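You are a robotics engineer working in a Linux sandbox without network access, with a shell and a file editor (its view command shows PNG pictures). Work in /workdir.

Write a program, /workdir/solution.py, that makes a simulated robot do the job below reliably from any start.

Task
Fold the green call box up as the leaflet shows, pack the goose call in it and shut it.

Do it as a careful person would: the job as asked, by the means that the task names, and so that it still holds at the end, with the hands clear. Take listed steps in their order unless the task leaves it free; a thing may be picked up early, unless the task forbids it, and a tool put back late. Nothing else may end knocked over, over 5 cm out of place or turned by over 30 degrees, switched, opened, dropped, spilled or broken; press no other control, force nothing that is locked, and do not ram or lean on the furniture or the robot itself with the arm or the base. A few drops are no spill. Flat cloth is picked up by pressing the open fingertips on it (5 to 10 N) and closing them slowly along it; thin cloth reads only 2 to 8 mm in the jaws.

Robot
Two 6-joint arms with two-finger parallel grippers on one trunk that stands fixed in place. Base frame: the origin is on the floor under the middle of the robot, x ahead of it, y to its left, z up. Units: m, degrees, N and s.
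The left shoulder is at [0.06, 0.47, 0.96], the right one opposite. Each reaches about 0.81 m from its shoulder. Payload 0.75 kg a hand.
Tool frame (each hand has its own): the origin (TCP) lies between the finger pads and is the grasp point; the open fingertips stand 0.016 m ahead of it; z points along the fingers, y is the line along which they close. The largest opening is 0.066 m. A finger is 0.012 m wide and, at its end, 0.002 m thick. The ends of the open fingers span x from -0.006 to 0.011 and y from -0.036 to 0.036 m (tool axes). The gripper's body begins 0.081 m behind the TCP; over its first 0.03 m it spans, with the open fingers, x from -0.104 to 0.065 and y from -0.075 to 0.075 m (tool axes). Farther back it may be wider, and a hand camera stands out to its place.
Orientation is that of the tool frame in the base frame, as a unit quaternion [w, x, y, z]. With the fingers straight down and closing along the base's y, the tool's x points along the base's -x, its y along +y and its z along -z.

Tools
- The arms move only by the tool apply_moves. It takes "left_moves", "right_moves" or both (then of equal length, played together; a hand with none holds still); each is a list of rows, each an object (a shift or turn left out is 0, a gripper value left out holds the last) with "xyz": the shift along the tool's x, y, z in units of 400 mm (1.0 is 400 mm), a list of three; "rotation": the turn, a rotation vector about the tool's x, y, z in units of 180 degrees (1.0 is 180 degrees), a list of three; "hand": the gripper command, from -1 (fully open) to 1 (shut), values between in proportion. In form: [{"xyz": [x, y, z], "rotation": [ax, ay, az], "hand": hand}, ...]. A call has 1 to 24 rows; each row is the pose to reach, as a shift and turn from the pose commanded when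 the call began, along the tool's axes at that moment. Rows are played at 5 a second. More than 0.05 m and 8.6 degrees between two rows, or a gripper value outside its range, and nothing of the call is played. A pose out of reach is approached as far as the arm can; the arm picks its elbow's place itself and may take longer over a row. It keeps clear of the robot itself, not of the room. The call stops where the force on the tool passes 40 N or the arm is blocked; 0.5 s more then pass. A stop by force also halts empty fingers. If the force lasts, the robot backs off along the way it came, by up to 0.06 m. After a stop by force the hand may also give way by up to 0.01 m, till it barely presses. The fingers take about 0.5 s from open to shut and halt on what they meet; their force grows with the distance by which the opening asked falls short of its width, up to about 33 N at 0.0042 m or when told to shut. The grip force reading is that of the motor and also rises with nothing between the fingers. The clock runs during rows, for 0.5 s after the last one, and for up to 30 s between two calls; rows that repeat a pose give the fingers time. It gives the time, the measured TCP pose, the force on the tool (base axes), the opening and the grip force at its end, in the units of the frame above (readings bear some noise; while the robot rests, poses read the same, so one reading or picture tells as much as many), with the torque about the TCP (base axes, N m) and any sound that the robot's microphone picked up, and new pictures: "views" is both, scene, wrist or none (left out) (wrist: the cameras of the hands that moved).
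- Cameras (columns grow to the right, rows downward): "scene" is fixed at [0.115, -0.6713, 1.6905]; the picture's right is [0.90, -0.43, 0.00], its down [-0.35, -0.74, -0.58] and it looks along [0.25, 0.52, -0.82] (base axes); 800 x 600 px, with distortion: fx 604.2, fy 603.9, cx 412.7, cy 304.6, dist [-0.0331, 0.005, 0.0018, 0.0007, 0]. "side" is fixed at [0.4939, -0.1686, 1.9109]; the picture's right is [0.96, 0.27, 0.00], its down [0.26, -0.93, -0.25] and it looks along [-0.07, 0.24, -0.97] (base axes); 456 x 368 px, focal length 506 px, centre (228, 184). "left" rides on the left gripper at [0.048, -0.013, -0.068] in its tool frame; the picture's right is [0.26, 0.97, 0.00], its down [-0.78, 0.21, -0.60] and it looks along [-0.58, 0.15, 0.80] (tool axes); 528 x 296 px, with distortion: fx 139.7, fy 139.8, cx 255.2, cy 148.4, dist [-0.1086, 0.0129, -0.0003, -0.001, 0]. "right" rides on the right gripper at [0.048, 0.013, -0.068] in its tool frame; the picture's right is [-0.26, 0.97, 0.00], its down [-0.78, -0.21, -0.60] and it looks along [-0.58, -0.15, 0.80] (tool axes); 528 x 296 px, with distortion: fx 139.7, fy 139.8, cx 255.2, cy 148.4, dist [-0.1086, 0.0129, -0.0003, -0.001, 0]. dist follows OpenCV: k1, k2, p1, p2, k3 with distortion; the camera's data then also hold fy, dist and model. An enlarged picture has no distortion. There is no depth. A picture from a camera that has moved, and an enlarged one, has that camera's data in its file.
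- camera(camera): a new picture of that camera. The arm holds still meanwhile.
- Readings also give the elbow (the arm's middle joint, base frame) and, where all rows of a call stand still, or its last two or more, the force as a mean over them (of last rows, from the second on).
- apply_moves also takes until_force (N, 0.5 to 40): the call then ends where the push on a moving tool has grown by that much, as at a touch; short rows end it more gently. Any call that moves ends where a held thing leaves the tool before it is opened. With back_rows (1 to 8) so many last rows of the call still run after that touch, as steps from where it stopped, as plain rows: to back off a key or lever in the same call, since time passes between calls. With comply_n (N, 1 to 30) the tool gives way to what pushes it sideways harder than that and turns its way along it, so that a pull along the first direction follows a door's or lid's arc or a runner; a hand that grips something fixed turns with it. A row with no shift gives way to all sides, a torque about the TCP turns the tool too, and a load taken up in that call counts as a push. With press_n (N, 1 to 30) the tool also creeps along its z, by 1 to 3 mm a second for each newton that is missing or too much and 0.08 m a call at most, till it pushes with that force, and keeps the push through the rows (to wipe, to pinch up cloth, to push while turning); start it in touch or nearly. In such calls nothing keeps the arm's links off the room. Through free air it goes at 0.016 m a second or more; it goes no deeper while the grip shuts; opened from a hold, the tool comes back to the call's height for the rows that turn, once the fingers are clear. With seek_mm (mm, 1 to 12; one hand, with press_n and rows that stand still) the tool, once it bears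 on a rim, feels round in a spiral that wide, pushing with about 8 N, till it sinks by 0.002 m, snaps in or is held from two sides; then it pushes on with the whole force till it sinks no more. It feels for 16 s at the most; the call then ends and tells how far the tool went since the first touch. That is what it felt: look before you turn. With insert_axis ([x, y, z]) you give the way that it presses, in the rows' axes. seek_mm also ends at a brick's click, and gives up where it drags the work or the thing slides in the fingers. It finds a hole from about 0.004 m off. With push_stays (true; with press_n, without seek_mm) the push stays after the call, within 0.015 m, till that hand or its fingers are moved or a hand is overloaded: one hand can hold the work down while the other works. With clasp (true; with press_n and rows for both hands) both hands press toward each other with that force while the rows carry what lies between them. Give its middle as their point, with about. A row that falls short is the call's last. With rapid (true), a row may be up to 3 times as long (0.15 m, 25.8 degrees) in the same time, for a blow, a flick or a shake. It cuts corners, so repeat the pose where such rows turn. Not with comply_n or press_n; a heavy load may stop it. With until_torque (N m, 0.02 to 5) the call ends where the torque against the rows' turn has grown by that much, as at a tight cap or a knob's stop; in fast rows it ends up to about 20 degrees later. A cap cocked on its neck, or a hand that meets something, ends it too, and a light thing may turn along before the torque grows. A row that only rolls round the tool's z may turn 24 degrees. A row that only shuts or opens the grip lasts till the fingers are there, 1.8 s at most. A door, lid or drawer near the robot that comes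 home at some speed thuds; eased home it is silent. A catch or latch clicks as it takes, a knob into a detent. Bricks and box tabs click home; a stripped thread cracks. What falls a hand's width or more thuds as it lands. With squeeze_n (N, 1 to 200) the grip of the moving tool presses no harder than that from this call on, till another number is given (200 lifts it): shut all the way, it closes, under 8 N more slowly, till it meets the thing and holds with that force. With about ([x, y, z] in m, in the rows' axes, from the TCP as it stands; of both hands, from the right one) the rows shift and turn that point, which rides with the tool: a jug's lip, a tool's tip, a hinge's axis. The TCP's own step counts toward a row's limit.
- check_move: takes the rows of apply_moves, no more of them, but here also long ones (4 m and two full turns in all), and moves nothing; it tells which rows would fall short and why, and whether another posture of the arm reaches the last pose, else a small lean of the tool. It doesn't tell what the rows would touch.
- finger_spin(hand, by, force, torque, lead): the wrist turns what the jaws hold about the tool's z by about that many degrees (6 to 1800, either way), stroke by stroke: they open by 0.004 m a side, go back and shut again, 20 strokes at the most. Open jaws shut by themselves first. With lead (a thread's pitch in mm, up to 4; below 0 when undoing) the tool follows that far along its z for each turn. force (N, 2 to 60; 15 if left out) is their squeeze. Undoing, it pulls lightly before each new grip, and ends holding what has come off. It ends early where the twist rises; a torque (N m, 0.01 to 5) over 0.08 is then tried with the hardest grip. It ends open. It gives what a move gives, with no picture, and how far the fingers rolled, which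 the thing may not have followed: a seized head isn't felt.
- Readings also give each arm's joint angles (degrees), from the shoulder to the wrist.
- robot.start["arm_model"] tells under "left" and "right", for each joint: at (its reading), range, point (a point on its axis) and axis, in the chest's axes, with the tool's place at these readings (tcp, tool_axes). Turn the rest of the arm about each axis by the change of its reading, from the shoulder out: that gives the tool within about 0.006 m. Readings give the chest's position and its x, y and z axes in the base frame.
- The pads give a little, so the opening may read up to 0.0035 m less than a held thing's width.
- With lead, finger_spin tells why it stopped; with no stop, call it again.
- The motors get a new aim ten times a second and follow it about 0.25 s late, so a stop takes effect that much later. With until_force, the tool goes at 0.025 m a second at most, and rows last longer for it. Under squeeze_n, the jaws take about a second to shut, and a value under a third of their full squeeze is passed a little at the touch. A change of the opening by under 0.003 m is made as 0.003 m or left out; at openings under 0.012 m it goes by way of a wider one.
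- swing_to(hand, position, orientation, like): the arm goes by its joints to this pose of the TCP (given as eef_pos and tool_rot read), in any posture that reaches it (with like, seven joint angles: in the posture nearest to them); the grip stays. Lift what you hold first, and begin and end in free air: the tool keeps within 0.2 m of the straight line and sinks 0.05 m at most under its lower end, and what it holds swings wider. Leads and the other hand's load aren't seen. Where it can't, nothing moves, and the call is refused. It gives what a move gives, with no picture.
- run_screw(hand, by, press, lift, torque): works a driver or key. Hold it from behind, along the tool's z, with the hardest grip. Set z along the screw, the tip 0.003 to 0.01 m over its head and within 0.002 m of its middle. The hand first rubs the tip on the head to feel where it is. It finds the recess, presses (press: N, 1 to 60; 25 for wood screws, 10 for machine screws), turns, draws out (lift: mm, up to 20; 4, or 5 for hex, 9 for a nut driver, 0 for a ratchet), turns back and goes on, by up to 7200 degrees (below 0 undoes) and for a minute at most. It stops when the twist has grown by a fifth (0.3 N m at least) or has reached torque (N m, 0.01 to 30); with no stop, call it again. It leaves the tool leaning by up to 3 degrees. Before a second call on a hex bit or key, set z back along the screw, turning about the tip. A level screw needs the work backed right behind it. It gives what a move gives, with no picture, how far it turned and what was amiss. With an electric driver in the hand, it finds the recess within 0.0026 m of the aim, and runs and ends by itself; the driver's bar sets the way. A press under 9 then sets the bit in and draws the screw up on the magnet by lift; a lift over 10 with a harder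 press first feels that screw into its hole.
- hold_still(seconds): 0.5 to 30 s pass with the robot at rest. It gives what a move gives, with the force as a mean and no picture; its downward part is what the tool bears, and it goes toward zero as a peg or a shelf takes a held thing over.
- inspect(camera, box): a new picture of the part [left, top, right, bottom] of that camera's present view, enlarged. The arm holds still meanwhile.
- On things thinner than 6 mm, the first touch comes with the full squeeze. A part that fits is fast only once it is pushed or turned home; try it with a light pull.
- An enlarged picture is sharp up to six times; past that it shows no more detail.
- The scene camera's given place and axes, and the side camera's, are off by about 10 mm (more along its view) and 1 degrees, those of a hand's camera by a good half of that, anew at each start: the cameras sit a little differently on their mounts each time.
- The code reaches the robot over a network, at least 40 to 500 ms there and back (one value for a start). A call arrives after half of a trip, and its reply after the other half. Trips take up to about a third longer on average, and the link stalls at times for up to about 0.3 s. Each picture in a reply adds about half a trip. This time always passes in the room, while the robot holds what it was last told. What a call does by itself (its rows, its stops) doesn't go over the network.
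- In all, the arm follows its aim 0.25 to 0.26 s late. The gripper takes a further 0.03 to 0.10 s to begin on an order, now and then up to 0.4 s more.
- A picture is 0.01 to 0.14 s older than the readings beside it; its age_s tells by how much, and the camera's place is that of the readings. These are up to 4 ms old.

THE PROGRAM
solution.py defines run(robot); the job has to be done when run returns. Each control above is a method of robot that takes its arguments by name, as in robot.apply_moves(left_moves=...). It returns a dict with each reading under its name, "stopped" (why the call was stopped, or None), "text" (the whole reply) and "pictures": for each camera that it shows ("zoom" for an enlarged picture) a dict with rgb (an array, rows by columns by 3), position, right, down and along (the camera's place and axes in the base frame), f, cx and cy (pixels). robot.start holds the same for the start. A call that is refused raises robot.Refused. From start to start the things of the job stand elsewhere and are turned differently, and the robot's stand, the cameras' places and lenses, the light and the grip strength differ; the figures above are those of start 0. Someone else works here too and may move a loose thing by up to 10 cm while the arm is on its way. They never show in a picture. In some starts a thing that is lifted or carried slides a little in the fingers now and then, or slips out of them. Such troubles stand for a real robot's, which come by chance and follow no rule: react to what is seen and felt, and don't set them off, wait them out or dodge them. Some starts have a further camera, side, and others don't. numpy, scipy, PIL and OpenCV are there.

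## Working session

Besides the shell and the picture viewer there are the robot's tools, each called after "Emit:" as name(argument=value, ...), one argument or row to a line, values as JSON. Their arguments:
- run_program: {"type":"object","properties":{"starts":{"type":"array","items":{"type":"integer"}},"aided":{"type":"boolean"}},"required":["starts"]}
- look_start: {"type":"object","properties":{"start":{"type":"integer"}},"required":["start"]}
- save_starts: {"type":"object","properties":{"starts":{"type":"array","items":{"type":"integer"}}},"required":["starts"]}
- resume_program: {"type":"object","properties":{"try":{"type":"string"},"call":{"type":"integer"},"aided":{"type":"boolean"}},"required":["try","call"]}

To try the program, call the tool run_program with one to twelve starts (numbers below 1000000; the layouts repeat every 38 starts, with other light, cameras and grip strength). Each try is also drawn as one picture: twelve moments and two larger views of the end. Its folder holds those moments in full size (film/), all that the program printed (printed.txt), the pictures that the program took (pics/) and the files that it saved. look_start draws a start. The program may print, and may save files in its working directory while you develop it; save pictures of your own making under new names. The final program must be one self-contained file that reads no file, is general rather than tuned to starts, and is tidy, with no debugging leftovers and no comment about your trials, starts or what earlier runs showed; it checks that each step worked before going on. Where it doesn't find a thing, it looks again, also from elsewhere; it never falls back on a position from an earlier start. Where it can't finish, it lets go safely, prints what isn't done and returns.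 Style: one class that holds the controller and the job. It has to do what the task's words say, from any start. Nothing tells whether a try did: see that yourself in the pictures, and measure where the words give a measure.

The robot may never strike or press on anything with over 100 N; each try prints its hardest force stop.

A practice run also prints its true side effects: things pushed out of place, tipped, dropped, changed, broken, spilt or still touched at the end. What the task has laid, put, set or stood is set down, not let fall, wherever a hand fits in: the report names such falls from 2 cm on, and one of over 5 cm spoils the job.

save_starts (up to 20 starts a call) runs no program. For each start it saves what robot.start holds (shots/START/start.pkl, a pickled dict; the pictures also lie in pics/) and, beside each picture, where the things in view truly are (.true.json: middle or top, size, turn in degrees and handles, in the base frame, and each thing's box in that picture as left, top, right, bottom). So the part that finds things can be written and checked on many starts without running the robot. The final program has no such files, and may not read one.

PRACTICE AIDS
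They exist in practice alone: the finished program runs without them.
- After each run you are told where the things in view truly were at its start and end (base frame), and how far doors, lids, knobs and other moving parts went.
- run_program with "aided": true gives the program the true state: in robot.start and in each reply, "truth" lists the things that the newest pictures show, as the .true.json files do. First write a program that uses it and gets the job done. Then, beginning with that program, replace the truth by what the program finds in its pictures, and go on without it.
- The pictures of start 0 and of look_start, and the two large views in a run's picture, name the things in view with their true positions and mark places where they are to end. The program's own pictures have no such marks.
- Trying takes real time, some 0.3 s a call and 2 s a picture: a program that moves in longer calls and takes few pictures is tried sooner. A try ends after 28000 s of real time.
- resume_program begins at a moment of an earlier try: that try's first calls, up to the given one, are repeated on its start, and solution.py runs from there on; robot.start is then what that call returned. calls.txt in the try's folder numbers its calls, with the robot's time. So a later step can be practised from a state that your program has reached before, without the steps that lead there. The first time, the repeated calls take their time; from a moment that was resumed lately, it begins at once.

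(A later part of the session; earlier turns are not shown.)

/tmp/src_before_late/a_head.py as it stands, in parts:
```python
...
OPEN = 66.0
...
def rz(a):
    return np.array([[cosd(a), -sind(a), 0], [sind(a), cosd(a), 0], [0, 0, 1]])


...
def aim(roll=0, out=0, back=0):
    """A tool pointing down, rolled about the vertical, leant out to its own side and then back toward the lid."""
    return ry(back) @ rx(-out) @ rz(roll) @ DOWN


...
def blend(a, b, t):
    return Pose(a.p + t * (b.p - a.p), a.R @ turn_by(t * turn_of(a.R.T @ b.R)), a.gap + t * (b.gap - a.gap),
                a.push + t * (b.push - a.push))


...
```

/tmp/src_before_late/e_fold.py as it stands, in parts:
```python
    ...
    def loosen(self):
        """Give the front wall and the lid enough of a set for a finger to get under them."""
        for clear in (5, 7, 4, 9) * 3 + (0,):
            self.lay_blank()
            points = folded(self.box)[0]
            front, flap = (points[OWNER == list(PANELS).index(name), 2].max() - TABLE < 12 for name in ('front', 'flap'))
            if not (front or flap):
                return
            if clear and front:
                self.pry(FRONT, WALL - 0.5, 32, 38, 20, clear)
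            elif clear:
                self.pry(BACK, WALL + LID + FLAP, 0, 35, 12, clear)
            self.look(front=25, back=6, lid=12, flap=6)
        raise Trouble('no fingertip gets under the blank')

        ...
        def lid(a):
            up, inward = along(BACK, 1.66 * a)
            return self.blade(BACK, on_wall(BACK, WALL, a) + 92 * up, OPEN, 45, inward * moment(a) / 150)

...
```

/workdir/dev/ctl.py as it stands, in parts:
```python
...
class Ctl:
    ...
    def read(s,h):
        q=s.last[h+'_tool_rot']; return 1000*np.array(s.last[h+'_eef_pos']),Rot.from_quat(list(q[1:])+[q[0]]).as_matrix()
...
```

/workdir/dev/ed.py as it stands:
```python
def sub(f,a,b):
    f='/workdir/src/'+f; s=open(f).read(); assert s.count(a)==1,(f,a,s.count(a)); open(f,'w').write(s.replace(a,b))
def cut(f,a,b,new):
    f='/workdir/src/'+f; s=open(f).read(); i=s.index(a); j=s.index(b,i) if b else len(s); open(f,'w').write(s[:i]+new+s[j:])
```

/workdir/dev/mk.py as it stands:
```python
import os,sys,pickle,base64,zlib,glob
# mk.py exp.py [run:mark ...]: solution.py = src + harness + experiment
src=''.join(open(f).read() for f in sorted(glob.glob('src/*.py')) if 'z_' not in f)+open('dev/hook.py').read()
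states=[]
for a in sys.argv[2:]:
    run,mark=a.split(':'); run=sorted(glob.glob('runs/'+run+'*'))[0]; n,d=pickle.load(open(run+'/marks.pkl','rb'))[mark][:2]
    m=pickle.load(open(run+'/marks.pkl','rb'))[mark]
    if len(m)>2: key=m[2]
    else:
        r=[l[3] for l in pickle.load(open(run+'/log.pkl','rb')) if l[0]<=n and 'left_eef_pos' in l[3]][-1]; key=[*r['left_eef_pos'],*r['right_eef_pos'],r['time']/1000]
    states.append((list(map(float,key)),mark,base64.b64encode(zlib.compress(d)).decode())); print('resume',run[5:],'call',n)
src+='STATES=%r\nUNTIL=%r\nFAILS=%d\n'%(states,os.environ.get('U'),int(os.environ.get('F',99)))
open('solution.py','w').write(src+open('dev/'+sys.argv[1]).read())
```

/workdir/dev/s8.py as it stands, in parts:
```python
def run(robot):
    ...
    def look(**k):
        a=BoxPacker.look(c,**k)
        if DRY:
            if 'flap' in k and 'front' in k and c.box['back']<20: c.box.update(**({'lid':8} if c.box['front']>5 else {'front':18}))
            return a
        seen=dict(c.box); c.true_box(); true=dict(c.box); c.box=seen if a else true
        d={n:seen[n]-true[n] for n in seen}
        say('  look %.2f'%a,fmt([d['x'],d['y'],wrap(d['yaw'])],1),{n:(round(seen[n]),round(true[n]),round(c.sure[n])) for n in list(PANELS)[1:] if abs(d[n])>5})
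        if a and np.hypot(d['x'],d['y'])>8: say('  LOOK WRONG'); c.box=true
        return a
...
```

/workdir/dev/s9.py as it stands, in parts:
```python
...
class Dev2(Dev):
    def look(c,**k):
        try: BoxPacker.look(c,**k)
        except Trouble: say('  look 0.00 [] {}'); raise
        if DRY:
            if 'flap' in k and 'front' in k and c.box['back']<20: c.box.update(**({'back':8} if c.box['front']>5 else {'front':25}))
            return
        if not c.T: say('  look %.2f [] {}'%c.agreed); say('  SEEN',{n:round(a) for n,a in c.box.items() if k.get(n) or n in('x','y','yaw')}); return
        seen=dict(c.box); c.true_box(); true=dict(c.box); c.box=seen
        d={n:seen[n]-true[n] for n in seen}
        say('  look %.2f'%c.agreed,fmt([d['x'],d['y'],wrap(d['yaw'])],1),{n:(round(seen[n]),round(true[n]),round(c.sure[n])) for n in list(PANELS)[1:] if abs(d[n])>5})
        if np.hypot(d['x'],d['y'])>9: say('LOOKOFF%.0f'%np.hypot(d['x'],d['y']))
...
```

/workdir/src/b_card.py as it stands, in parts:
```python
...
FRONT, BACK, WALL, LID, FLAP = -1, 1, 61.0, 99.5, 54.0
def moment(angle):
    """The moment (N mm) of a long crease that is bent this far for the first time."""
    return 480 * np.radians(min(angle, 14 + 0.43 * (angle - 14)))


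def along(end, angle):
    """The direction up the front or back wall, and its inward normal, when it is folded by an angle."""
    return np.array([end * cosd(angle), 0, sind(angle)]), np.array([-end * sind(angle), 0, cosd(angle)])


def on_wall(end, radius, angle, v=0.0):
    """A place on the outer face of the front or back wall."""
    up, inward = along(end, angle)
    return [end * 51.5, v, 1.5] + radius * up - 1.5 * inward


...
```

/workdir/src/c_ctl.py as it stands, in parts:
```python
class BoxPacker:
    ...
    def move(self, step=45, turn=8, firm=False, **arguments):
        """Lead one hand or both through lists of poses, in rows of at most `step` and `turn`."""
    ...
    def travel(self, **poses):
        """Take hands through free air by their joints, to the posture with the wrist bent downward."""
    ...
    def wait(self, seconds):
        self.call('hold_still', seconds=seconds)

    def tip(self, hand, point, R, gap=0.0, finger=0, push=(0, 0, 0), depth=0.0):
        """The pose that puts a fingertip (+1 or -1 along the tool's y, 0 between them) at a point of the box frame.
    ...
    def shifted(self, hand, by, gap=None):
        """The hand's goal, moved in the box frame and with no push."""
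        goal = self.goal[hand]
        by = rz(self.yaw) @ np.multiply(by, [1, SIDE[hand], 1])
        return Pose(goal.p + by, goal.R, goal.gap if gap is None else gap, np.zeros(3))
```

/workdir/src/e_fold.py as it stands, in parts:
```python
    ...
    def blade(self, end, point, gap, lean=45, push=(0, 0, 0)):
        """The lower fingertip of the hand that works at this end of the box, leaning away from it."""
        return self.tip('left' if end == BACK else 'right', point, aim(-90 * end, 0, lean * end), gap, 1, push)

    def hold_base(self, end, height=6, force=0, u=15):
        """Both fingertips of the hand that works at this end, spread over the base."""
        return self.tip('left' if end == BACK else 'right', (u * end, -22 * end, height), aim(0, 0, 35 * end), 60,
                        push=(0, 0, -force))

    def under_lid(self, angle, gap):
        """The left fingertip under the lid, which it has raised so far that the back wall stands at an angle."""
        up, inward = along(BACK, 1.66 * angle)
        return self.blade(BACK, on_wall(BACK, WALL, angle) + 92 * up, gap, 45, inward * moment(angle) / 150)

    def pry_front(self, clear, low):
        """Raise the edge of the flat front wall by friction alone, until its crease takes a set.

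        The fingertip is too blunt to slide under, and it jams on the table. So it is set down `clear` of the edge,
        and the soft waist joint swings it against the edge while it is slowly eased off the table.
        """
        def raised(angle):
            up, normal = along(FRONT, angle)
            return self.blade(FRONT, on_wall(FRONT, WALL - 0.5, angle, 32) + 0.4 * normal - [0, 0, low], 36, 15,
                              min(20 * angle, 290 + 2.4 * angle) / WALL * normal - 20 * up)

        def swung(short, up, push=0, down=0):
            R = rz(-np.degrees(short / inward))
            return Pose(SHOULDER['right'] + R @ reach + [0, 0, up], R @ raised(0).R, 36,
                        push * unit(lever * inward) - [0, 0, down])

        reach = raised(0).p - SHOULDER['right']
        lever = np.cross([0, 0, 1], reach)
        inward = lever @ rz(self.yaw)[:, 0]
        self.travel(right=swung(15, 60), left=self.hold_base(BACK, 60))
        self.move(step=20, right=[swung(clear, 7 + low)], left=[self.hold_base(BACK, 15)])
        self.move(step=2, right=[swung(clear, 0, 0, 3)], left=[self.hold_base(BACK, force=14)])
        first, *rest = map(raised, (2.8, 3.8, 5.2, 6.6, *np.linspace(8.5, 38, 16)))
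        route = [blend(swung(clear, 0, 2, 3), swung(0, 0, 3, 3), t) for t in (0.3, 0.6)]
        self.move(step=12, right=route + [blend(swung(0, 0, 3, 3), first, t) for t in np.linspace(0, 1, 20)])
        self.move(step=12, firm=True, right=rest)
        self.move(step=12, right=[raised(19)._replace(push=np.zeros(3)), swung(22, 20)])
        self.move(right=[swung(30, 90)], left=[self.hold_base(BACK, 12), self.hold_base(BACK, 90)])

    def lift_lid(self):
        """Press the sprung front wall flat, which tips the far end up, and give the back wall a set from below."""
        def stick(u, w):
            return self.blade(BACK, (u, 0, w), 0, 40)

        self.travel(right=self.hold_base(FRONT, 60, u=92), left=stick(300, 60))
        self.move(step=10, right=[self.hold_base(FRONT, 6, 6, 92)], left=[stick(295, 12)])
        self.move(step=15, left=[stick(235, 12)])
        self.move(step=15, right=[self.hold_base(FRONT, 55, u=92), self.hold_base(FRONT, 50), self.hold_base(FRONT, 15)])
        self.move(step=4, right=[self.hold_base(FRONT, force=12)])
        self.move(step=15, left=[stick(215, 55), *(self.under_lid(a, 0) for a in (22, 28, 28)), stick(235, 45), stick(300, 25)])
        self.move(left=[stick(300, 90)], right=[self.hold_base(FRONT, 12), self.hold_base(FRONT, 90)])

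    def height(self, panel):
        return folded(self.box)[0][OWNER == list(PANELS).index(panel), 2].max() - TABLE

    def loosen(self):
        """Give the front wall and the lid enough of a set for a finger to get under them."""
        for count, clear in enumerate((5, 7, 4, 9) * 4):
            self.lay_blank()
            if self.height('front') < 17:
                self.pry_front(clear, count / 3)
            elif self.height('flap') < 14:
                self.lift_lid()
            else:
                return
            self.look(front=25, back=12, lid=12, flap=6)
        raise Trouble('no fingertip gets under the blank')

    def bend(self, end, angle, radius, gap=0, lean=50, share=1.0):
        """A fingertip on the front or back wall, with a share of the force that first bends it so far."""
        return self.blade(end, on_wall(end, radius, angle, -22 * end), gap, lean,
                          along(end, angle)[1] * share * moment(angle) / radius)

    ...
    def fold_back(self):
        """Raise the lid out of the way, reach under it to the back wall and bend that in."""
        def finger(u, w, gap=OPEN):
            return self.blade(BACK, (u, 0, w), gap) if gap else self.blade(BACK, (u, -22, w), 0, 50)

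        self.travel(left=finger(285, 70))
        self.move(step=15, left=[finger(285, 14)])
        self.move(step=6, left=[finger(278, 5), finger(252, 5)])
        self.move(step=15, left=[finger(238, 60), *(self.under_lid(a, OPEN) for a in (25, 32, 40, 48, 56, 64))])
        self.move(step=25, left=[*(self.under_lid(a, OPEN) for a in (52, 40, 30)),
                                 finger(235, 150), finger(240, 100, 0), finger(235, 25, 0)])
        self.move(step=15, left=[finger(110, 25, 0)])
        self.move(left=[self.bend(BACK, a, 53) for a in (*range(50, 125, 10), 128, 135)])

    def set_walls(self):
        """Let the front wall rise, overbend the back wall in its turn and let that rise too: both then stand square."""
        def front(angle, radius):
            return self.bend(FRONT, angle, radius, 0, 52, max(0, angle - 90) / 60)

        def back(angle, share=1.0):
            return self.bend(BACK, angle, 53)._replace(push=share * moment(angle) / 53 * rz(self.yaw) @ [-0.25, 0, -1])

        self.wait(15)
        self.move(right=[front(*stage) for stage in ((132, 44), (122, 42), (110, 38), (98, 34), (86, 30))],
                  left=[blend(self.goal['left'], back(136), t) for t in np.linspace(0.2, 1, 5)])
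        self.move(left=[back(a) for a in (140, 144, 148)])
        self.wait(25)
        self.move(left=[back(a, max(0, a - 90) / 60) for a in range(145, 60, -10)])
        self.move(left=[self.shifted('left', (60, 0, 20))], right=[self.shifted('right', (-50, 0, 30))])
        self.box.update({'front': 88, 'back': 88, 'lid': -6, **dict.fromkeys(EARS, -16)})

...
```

```bash
cd /workdir && python3 - <<'E'
exec(open('dev/ed.py').read())
cut('e_fold.py','    def hold_base(self','    def pry_front(self','''    def hold_base(self, end, height=6, force=0, u=None):
        """Both fingertips of the hand that works at this end, spread over the base or over another place `u`."""
        return self.tip('left' if end == BACK else 'right', (u or 15 * end, -22 * end, height), aim(0, 0, 35 * end), 60,
                        push=(0, 0, -force))

''')
cut('e_fold.py','    def lift_lid(self','    def height(self','''    def lift_lid(self):
        """Press the sprung front wall flat, which tips the far end up, and give the lid's crease a set from below."""
        def stick(u, w):
            return self.blade(BACK, (u, 0, w), 0, 40)

        on_front, on_back = (partial(self.hold_base, FRONT, u=u) for u in (-92, 78))
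        self.travel(right=on_front(60), left=stick(300, 60))
        self.move(step=10, right=[on_front(6, 6)], left=[stick(295, 12)])
        self.move(step=15, left=[stick(240, 12)])
        self.move(step=20, right=[on_front(55), on_back(60)])
        self.move(step=8, right=[on_back(15), on_back(6, 12)])
        self.move(step=15, left=[stick(236, 40), stick(222, 84), stick(222, 84), stick(245, 45), stick(300, 30)])
        self.move(left=[stick(300, 90)], right=[on_back(12), self.hold_base(FRONT, 90)])

''')
sub('e_fold.py','''        self.travel(left=finger(285, 70))''','''        def lid(angle):
            up, inward = along(BACK, 1.66 * angle)
            return self.blade(BACK, on_wall(BACK, WALL, angle) + 92 * up, OPEN, 45, inward * moment(angle) / 150)

        self.travel(left=finger(285, 70))''')
sub('e_fold.py',"*(self.under_lid(a, OPEN) for a in (25, 32, 40, 48, 56, 64))","*map(lid, (25, 32, 40, 48, 56, 64))")
sub('e_fold.py','''[*(self.under_lid(a, OPEN) for a in (52, 40, 30)),
                                 finger(235, 150)''','''[*map(lid, (52, 40, 30)), finger(235, 150)''')
cut('e_fold.py','        def back(angle, share','        self.move(left=[self.shifted(\'left\', (60, 0, 20))]','''        def back(angle, force):
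            return self.bend(BACK, angle, 53)._replace(push=force * rz(self.yaw) @ [-0.25, 0, -1])

        self.wait(15)
        self.move(right=[front(*stage) for stage in ((132, 44), (122, 42), (110, 38), (98, 34), (86, 30))],
                  left=[blend(self.goal['left'], back(136, 10), t) for t in np.linspace(0.2, 1, 5)])
        self.move(left=[back(141, 12), back(145, 14), back(149, 16)])
        self.wait(25)
        self.move(left=[back(a, max(0, a - 90) / 5.5) for a in range(145, 60, -10)])
''')
sub('e_fold.py','self.look(front=25, back=12, lid=12, flap=6)','self.look(front=25, back=6, lid=12, flap=6)')
s=open('dev/s9.py').read()
s=s.replace("{'back':8} if","{'lid':8} if")
open('dev/s9.py','w').write(s)
E
F=2 python3 dev/mk.py s9.py && python3 dev/dry.py 1 | cut -c1-200 | grep -v "^=="
```

```text
  #52 ['lift_lid:886'] {'right limit j1': 6, 'right table': 1}
  #64 ['fold_front:923'] {'right table': 3}
  #85 ['press_base:996'] {'right box': 9}
  #137 ['lead:1062'] {'left jump': -21}
  #157 ['lead:1062'] {'right jump': -21}
  #184 ['bend_flap:1285'] {'left box': 16}
  #187 ['turn:1281'] {'left deck': 7}
  #212 ['shut_lid:1344'] {'right table': -4}
The box is folded, packed and shut.
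time 606 calls 230
```

Emit:
run_program(
  starts=[42,48,54,49],
  aided=true,
)

```text
start 42: the program ran to its end; ended at 662 s after 323 calls; force stops 0; side effects: none; picture: runs/074_start42/film.png
truly, at the start (base frame, m): green call box middle [0.356, 0.152, 0.741], turned -92.0 degrees; goose call middle [0.413, -0.194, 0.756], turned 89.0 degrees; green call box inside top [0.36, 0.152, 0.743], turned -92.0 degrees; green call box right inner wall middle [0.348, -0.044, 0.741], turned to -0.0 degrees (shut 90.0, open 0.0); green call box right wall top middle [0.349, -0.011, 0.741], turned to -0.0 degrees (shut 90.0, open 0.0); green call box right outer wall middle [0.351, 0.023, 0.741], turned to -0.0 degrees (shut 90.0, open 0.0); green call box right back ear middle [0.432, 0.031, 0.741], turned to 0.0 degrees (shut 90.0, open 0.0); green call box right lid wing middle [0.514, 0.036, 0.741], turned to 0.0 degrees (shut 90.0, open 0.0); green call box right front ear middle [0.271, 0.038, 0.741], turned to -0.0 degrees (shut 90.0, open 0.0); green call box left wall top middle [0.363, 0.315, 0.741], turned to -0.0 degrees (shut 90.0, open 0.0); green call box left outer wall middle [0.362, 0.281, 0.741], turned to -0.0 degrees (shut 90.0, open 0.0); green call box left inner wall middle [0.365, 0.348, 0.741], turned to -0.0 degrees (shut 90.0, open 0.0); green call box left back ear middle [0.442, 0.266, 0.741], turned to 0.0 degrees (shut 90.0, open 0.0); green call box left front ear middle [0.281, 0.273, 0.741], turned to -0.0 degrees (shut 90.0, open 0.0); green call box left lid wing middle [0.523, 0.254, 0.741], turned to 0.0 degrees (shut 90.0, open 0.0); green call box back wall middle [0.438, 0.148, 0.741], turned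 to -0.0 degrees (shut 90.0, open 0.0)
truly, at the end (base frame, m): green call box middle [0.361, 0.029, 0.741], turned -92.0 degrees; goose call middle [0.578, -0.283, 0.756], turned 90.0 degrees; green call box inside top [0.365, 0.029, 0.743], turned -92.0 degrees; green call box left lid wing middle [0.417, 0.136, 0.853], turned to 8.4 degrees (shut 90.0, open 0.0); green call box left wall top middle [0.364, 0.124, 0.802], turned to 91.5 degrees (shut 90.0, open 0.0); green call box right lid wing middle [0.392, -0.054, 0.854], turned to 103.5 degrees (shut 90.0, open 0.0); green call box right wall top middle [0.358, -0.066, 0.802], turned to 93.1 degrees (shut 90.0, open 0.0); green call box left outer wall middle [0.364, 0.127, 0.772], turned to 89.5 degrees (shut 90.0, open 0.0); green call box left front ear middle [0.335, 0.125, 0.77], turned to 89.4 degrees (shut 90.0, open 0.0); green call box left inner wall middle [0.364, 0.12, 0.773], turned to 87.8 degrees (shut 90.0, open 0.0); green call box right outer wall middle [0.358, -0.07, 0.772], turned to 89.6 degrees (shut 90.0, open 0.0); green call box tuck flap middle [0.397, 0.028, 0.915], turned to 64.0 degrees (shut 90.0, open 0.0); green call box right inner wall middle [0.358, -0.063, 0.772], turned to 86.2 degrees (shut 90.0, open 0.0); green call box lid middle [0.416, 0.027, 0.852], turned to -3.6 degrees (shut 90.0, open 0.0); green call box front wall middle [0.31, 0.03, 0.772], turned to 90.3 degrees (shut 90.0, open 0.0); green call box back wall middle [0.413, 0.027, 0.772], turned to 89.5 degrees (shut 90.0, open 0.0)
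truly, parts that move: green call box right inner wall turns from 90 (shut) to 0 (open) degrees: -0 at the start, -0.1 to 106.4 on the way, 86.2 at the end; green call box right wall top turns from 90 (shut) to 0 (open) degrees: -0 at the start, -0.1 to 98.8 on the way, 93.1 at the end; green call box right outer wall turns from 90 (shut) to 0 (open) degrees: -0 at the start, -0 to 90.6 on the way, 89.6 at the end; green call box right back ear turns from 90 (shut) to 0 (open) degrees: 0 at the start, -26 to 163.8 on the way, 89.8 at the end; green call box right lid wing turns from 90 (shut) to 0 (open) degrees: 0 at the start, 0 to 172 on the way, 103.5 at the end; green call box right front ear turns from 90 (shut) to 0 (open) degrees: -0 at the start, -27.8 to 172 on the way, 89.8 at the end; green call box left wall top turns from 90 (shut) to 0 (open) degrees: -0 at the start, -0 to 93.2 on the way, 91.5 at the end; green call box left outer wall turns from 90 (shut) to 0 (open) degrees: -0 at the start, -0.8 to 90.8 on the way, 89.5 at the end

start 48: the program ran to its end; ended at 1041 s after 437 calls; force stops 1, the hardest at 40 N; side effects: none; picture: runs/074_start48/film.png
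truly, at the start (base frame, m): green call box middle [0.337, 0.062, 0.741], turned -69.0 degrees; goose call middle [0.384, -0.362, 0.756], turned 85.0 degrees; green call box inside top [0.341, 0.063, 0.743], turned -69.0 degrees; green call box left outer wall middle [0.291, 0.182, 0.741], turned to -0.0 degrees (shut 90.0, open 0.0); green call box left back ear middle [0.371, 0.2, 0.741], turned to 0.0 degrees (shut 90.0, open 0.0); green call box back wall middle [0.414, 0.09, 0.741], turned to -0.0 degrees (shut 90.0, open 0.0); green call box left wall top middle [0.279, 0.214, 0.741], turned to -0.0 degrees (shut 90.0, open 0.0); green call box left front ear middle [0.22, 0.143, 0.741], turned to -0.0 degrees (shut 90.0, open 0.0); green call box front wall middle [0.26, 0.033, 0.741], turned to 0.0 degrees (shut 90.0, open 0.0); green call box left inner wall middle [0.268, 0.245, 0.741], turned to -0.0 degrees (shut 90.0, open 0.0); green call box left lid wing middle [0.45, 0.221, 0.741], turned to 0.0 degrees (shut 90.0, open 0.0); green call box lid middle [0.489, 0.119, 0.741], turned to -0.0 degrees (shut 90.0, open 0.0); green call box right inner wall middle [0.406, -0.122, 0.741], turned to -0.0 degrees (shut 90.0, open 0.0); green call box right back ear middle [0.454, -0.02, 0.741], turned to 0.0 degrees (shut 90.0, open 0.0); green call box right outer wall middle [0.382, -0.059, 0.741], turned to -0.0 degrees (shut 90.0, open 0.0); green call box right wall top middle [0.394, -0.091, 0.741], turned to -0.0 degrees (shut 90.0, open 0.0)
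truly, at the end (base frame, m): green call box middle [0.365, 0.015, 0.741], turned -96.0 degrees; green call box right wall top middle [0.356, -0.079, 0.802], turned to 94.1 degrees (shut 90.0, open 0.0); green call box left wall top middle [0.374, 0.11, 0.802], turned to 91.5 degrees (shut 90.0, open 0.0); green call box right outer wall middle [0.355, -0.083, 0.772], turned to 89.6 degrees (shut 90.0, open 0.0); green call box right inner wall middle [0.356, -0.076, 0.772], turned to 85.2 degrees (shut 90.0, open 0.0); green call box left outer wall middle [0.375, 0.113, 0.772], turned to 89.6 degrees (shut 90.0, open 0.0); green call box left lid wing middle [0.375, 0.102, 0.778], turned to 89.4 degrees (shut 90.0, open 0.0); green call box left inner wall middle [0.374, 0.106, 0.773], turned to 87.8 degrees (shut 90.0, open 0.0); green call box lid middle [0.365, 0.015, 0.8], turned to 91.5 degrees (shut 90.0, open 0.0); green call box back wall middle [0.416, 0.01, 0.772], turned to 91.2 degrees (shut 90.0, open 0.0); green call box front wall middle [0.313, 0.02, 0.772], turned to 89.2 degrees (shut 90.0, open 0.0); leaflet middle [0.71, 0.06, 0.873], turned -88.0 degrees
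truly, parts that move: green call box left outer wall turns from 90 (shut) to 0 (open) degrees: -0 at the start, -0 to 90.8 on the way, 89.6 at the end; green call box left back ear turns from 90 (shut) to 0 (open) degrees: 0 at the start, -36.3 to 164.4 on the way, 89.7 at the end; green call box back wall turns from 90 (shut) to 0 (open) degrees: -0 at the start, -0.4 to 150.1 on the way, 91.2 at the end; green call box left wall top turns from 90 (shut) to 0 (open) degrees: -0 at the start, -0.2 to 98.1 on the way, 91.5 at the end; green call box left front ear turns from 90 (shut) to 0 (open) degrees: -0 at the start, -33.3 to 172 on the way, 89.7 at the end; green call box front wall turns from 90 (shut) to 0 (open) degrees: 0 at the start, 0 to 149.6 on the way, 89.2 at the end; green call box left inner wall turns from 90 (shut) to 0 (open) degrees: -0 at the start, -0.2 to 109.2 on the way, 87.8 at the end; green call box left lid wing turns from 90 (shut) to 0 (open) degrees: 0 at the start, 0 to 152 on the way, 89.4 at the end
The box is folded, packed and shut.

start 54: the program ran to its end; ended at 700 s after 358 calls; force stops 1, the hardest at 40 N; side effects: none; picture: runs/074_start54/film.png
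truly, at the start (base frame, m): green call box middle [0.281, 0.174, 0.741], turned -103.0 degrees; goose call middle [0.433, -0.027, 0.756], turned 57.0 degrees; green call box inside top [0.285, 0.173, 0.743], turned -103.0 degrees; green call box right back ear middle [0.334, 0.042, 0.741], turned to 0.0 degrees (shut 90.0, open 0.0); green call box right lid wing middle [0.415, 0.032, 0.741], turned to 0.0 degrees (shut 90.0, open 0.0); green call box right inner wall middle [0.238, -0.017, 0.741], turned to -0.0 degrees (shut 90.0, open 0.0); green call box right wall top middle [0.245, 0.015, 0.741], turned to -0.0 degrees (shut 90.0, open 0.0); green call box left inner wall middle [0.323, 0.365, 0.741], turned to -0.0 degrees (shut 90.0, open 0.0); green call box left back ear middle [0.385, 0.271, 0.741], turned to 0.0 degrees (shut 90.0, open 0.0); green call box right outer wall middle [0.252, 0.048, 0.741], turned to -0.0 degrees (shut 90.0, open 0.0); green call box left wall top middle [0.316, 0.333, 0.741], turned to -0.0 degrees (shut 90.0, open 0.0); green call box left lid wing middle [0.463, 0.245, 0.741], turned to 0.0 degrees (shut 90.0, open 0.0); green call box left outer wall middle [0.309, 0.3, 0.741], turned to -0.0 degrees (shut 90.0, open 0.0); leaflet middle [0.668, 0.257, 0.873], turned -85.0 degrees; green call box back wall middle [0.361, 0.156, 0.741], turned to -0.0 degrees (shut 90.0, open 0.0); green call box lid middle [0.439, 0.138, 0.741], turned to -0.0 degrees (shut 90.0, open 0.0)
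truly, at the end (base frame, m): green call box middle [0.376, 0.044, 0.741], turned -90.0 degrees; goose call middle [0.574, -0.278, 0.756], turned 89.0 degrees; green call box inside top [0.38, 0.044, 0.743], turned -90.0 degrees; green call box left lid wing middle [0.419, 0.152, 0.852], turned to 19.3 degrees (shut 90.0, open 0.0); green call box left wall top middle [0.376, 0.139, 0.802], turned to 91.3 degrees (shut 90.0, open 0.0); green call box right lid wing middle [0.404, -0.045, 0.852], turned to 85.9 degrees (shut 90.0, open 0.0); green call box left outer wall middle [0.376, 0.143, 0.772], turned to 89.6 degrees (shut 90.0, open 0.0); green call box left inner wall middle [0.376, 0.135, 0.773], turned to 88.0 degrees (shut 90.0, open 0.0); green call box tuck flap middle [0.4, 0.044, 0.913], turned to 63.6 degrees (shut 90.0, open 0.0); green call box right wall top middle [0.376, -0.051, 0.802], turned to 92.3 degrees (shut 90.0, open 0.0); green call box lid middle [0.426, 0.044, 0.852], turned to 1.1 degrees (shut 90.0, open 0.0); green call box right outer wall middle [0.376, -0.055, 0.772], turned to 89.6 degrees (shut 90.0, open 0.0); green call box right inner wall middle [0.376, -0.047, 0.773], turned to 87.0 degrees (shut 90.0, open 0.0); green call box front wall middle [0.325, 0.044, 0.772], turned to 90.6 degrees (shut 90.0, open 0.0); green call box back wall middle [0.428, 0.044, 0.772], turned to 90.4 degrees (shut 90.0, open 0.0); leaflet middle [0.668, 0.257, 0.873], turned -85.0 degrees
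truly, parts that move: green call box right back ear turns from 90 (shut) to 0 (open) degrees: 0 at the start, -27.8 to 162.6 on the way, 89.4 at the end; green call box right lid wing turns from 90 (shut) to 0 (open) degrees: 0 at the start, 0 to 146.8 on the way, 85.9 at the end; green call box right inner wall turns from 90 (shut) to 0 (open) degrees: -0 at the start, -0 to 107.8 on the way, 87 at the end; green call box right wall top turns from 90 (shut) to 0 (open) degrees: -0 at the start, -0.2 to 98.7 on the way, 92.3 at the end; green call box left inner wall turns from 90 (shut) to 0 (open) degrees: -0 at the start, -0.1 to 107.5 on the way, 88 at the end; green call box left back ear turns from 90 (shut) to 0 (open) degrees: 0 at the start, -27.8 to 164.5 on the way, 89.5 at the end; green call box right outer wall turns from 90 (shut) to 0 (open) degrees: -0 at the start, -0 to 90.6 on the way, 89.6 at the end; green call box left wall top turns from 90 (shut) to 0 (open) degrees: -0 at the start, -0.1 to 94.8 on the way, 91.3 at the end

start 49: the program ran to its end; ended at 633 s after 310 calls; force stops 0; side effects: none; picture: runs/074_start49/film.png
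truly, at the start (base frame, m): green call box middle [0.317, 0.086, 0.741], turned -76.0 degrees; goose call middle [0.582, -0.177, 0.756], turned -105.0 degrees; green call box inside top [0.32, 0.087, 0.743], turned -76.0 degrees; green call box left back ear middle [0.367, 0.219, 0.741], turned to 0.0 degrees (shut 90.0, open 0.0); green call box left outer wall middle [0.286, 0.211, 0.741], turned to -0.0 degrees (shut 90.0, open 0.0); green call box left lid wing middle [0.449, 0.23, 0.741], turned to 0.0 degrees (shut 90.0, open 0.0); green call box left wall top middle [0.278, 0.244, 0.741], turned to -0.0 degrees (shut 90.0, open 0.0); green call box back wall middle [0.396, 0.105, 0.741], turned to -0.0 degrees (shut 90.0, open 0.0); green call box left inner wall middle [0.27, 0.276, 0.741], turned to -0.0 degrees (shut 90.0, open 0.0); green call box lid middle [0.474, 0.124, 0.741], turned to -0.0 degrees (shut 90.0, open 0.0); green call box left front ear middle [0.211, 0.181, 0.741], turned to -0.0 degrees (shut 90.0, open 0.0); green call box front wall middle [0.237, 0.067, 0.741], turned to 0.0 degrees (shut 90.0, open 0.0); green call box tuck flap middle [0.549, 0.142, 0.741], turned to -0.0 degrees (shut 90.0, open 0.0); green call box right back ear middle [0.423, -0.009, 0.741], turned to 0.0 degrees (shut 90.0, open 0.0); green call box right lid wing middle [0.5, 0.018, 0.741], turned to 0.0 degrees (shut 90.0, open 0.0); green call box right outer wall middle [0.347, -0.04, 0.741], turned to -0.0 degrees (shut 90.0, open 0.0)
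truly, at the end (base frame, m): green call box middle [0.375, 0.136, 0.741], turned -95.0 degrees; goose call middle [0.582, -0.177, 0.756], turned -105.0 degrees; green call box inside top [0.379, 0.136, 0.743], turned -95.0 degrees; green call box left lid wing middle [0.416, 0.221, 0.854], turned to 87.9 degrees (shut 90.0, open 0.0); green call box tuck flap middle [0.412, 0.133, 0.917], turned to 60.5 degrees (shut 90.0, open 0.0); green call box left wall top middle [0.383, 0.231, 0.802], turned to 91.7 degrees (shut 90.0, open 0.0); green call box lid middle [0.431, 0.131, 0.852], turned to -3.5 degrees (shut 90.0, open 0.0); green call box left outer wall middle [0.383, 0.234, 0.772], turned to 89.5 degrees (shut 90.0, open 0.0); green call box left inner wall middle [0.383, 0.227, 0.773], turned to 87.6 degrees (shut 90.0, open 0.0); green call box front wall middle [0.324, 0.14, 0.772], turned to 90.6 degrees (shut 90.0, open 0.0); green call box back wall middle [0.427, 0.132, 0.772], turned to 89.4 degrees (shut 90.0, open 0.0); green call box right lid wing middle [0.402, 0.052, 0.854], turned to 103.1 degrees (shut 90.0, open 0.0); green call box right wall top middle [0.367, 0.041, 0.802], turned to 91.7 degrees (shut 90.0, open 0.0); green call box right inner wall middle [0.368, 0.045, 0.773], turned to 87.6 degrees (shut 90.0, open 0.0); green call box right outer wall middle [0.367, 0.038, 0.772], turned to 89.5 degrees (shut 90.0, open 0.0); leaflet middle [0.761, 0.222, 0.873], turned -78.0 degrees
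truly, parts that move: green call box left back ear turns from 90 (shut) to 0 (open) degrees: 0 at the start, -37.3 to 165.2 on the way, 89.6 at the end; green call box left outer wall turns from 90 (shut) to 0 (open) degrees: -0 at the start, -0 to 90.8 on the way, 89.5 at the end; green call box left lid wing turns from 90 (shut) to 0 (open) degrees: 0 at the start, 0 to 150.1 on the way, 87.9 at the end; green call box left wall top turns from 90 (shut) to 0 (open) degrees: -0 at the start, -0.2 to 97.7 on the way, 91.7 at the end; green call box back wall turns from 90 (shut) to 0 (open) degrees: -0 at the start, -0.4 to 150.4 on the way, 89.4 at the end; green call box left inner wall turns from 90 (shut) to 0 (open) degrees: -0 at the start, -0.1 to 109.1 on the way, 87.6 at the end; green call box lid turns from 90 (shut) to 0 (open) degrees: -0 at the start, -27.8 to 55.4 on the way, -3.5 at the end; green call box left front ear turns from 90 (shut) to 0 (open) degrees: -0 at the start, -25.4 to 172 on the way, 89.8 at the end
```

```bash
cd /workdir && ls runs | tail -12 && bash dev/sum.sh 074 | head -80 && wc -l src/*.py
```

```text
072_start51
072_start52
072_start53
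072_start54
073_start42
073_start48
073_start49
073_start51
074_start42
074_start48
074_start49
074_start54
runs/074_start42
  cal 44 box=(356,152,741,-2) call=(413,-194,756,89)
  parked 54 call=(578,-283,756,90)
  loose 113 box=(341,55,742,90) F=19 Lid=12
  walls 140 box=(343,50,741,91) F=89 Lid=-2 Lfe=-13 Rfe=-13 B=87 Lbe=-12 Rbe=-12 bears 3.4 look0.81
  faced 149 box=(387,-4,741,0) look0.82
  earsL 173 box=(386,-5,741,0) F=72 Lfe=103 B=72 Lbe=95
  earsR 197 box=(385,-4,741,0) Rfe=103 Rbe=98
  sideL 225 box=(401,-9,741,-12) Lo=90 F=90 Lfe=90 B=88 Lbe=90 Li=86 Lt=93 #215click tab t82 i97
  sideR 249 box=(402,-2,741,10) Ro=90 Rfe=90 Rbe=90 Rt=94 Ri=85 #239click tab t82 i97
  failedwings 286 box=(357,18,741,-2) T=55 Lw=8 Rw=95 look0.72 FAILED-wings
  failedwings 323 box=(361,29,741,-2) T=64 Rw=104 look0.74 FAILED-wings
  END 
runs/074_start48
  cal 44 box=(337,62,741,21) call=(384,-362,756,85)
  parked 56 call=(583,-277,756,90)
  loose 191 box=(350,53,742,96) F=20 Lid=14 look0.84 #167stop
  walls 218 box=(354,48,741,97) F=89 Lid=-2 Lfe=-16 Rfe=-16 B=89 Lbe=-18 Rbe=-18 bears 4.2 look0.83{'front':(114,89,8)}
  faced 227 box=(389,-1,741,1) look0.83{'front':(111,89,3)}
  earsL 251 box=(389,-2,741,1) F=74 Lfe=103 B=74 Lbe=98
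  earsR 275 box=(388,-1,741,1) Rfe=103 Rbe=97
  sideL 303 box=(405,-4,741,-11) F=90 Lo=90 Lfe=90 B=88 Lbe=90 Li=85 Lt=94 #293click tab t83 i96
  sideR 327 box=(405,4,741,11) Ro=90 Rfe=90 Rbe=90 Rt=94 Ri=86 #317click tab t85 i94
  failedwings 364 box=(361,21,741,0) T=59 Lw=8 Rw=96 look0.73 FAILED-wings
  wings 401 box=(367,19,741,-4) T=64 Lw=90 Rw=104 look0.86
  packed 413 box=(364,19,741,-5) call=(380,12,759,85) T=50
  shut 437 box=(365,15,741,-6) call=(381,9,759,85) Lid=92 T=88
  END 
runs/074_start49
  cal 44 box=(317,86,741,14) call=(582,-177,756,-105)
  parked 48 
  loose 98 box=(339,61,742,89) F=19 Lid=14
  walls 125 box=(342,58,741,89) F=88 B=89 Lid=-2 Lfe=-11 Rfe=-11 Lbe=-19 Rbe=-19 bears 2.6 look0.88{'front':(102,88,12)}
  faced 134 box=(386,-3,741,1) look0.99{'front':(101,88,3)}
  earsL 158 box=(385,-5,741,1) F=74 B=72 Lfe=103 Lbe=99
  earsR 182 Rfe=103 Rbe=97
  sideL 210 box=(397,-7,741,-11) F=90 Lo=90 B=88 Lfe=90 Lbe=90 Li=85 Lt=94 #200click tab t82 i97
  sideR 236 box=(400,-1,741,11) Ro=90 Rfe=90 Rbe=90 Rt=94 Ri=85 #226click tab t81 i98
  failedwings 273 box=(353,18,741,0) T=58 Lw=7 Rw=93 look0.79 FAILED-wings
  failedwings 310 box=(375,136,741,-5) Lw=88 Rw=103 look0.75{'leftwing':(-40,88,3)} FAILED-wings
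  END 
runs/074_start54
  cal 44 box=(281,174,741,-13) call=(433,-27,756,57)
  parked 54 call=(574,-278,756,89)
  loose 145 box=(333,47,742,92) F=22 Lid=12
  walls 175 box=(338,40,741,92) F=89 Rfe=-16 B=88 Lid=-2 Lfe=-16 Lbe=-13 Rbe=-13 bears 4.2 #154stop look0.80
  faced 184 box=(383,-4,741,0)
  earsL 208 F=75 B=72 Lfe=103 Lbe=98
  earsR 232 box=(382,-4,741,0) Rfe=103 Rbe=97 look0.88
  sideL 260 box=(398,-8,741,-12) F=89 B=88 Lfe=90 Lbe=90 Li=86 Lo=90 Lt=94 #250click tab t83 i96
  sideR 284 box=(400,-1,741,11) Rfe=90 Rbe=90 Ro=90 Rt=94 Ri=85 #274click tab t83 i96
  failedwings 321 box=(347,31,741,-2) T=57 Lw=20 Rw=86 look0.86 FAILED-wings
  failedwings 358 box=(376,44,741,0) T=64 look0.87 FAILED-wings
  END 
  155 src/a_head.py
  111 src/b_card.py
  234 src/b_eyes.py
  194 src/c_ctl.py
   81 src/d_look.py
  193 src/e_fold.py
  164 src/f_sides.py
  225 src/g_lid.py
   53 src/h_job.py
 1410 total
```

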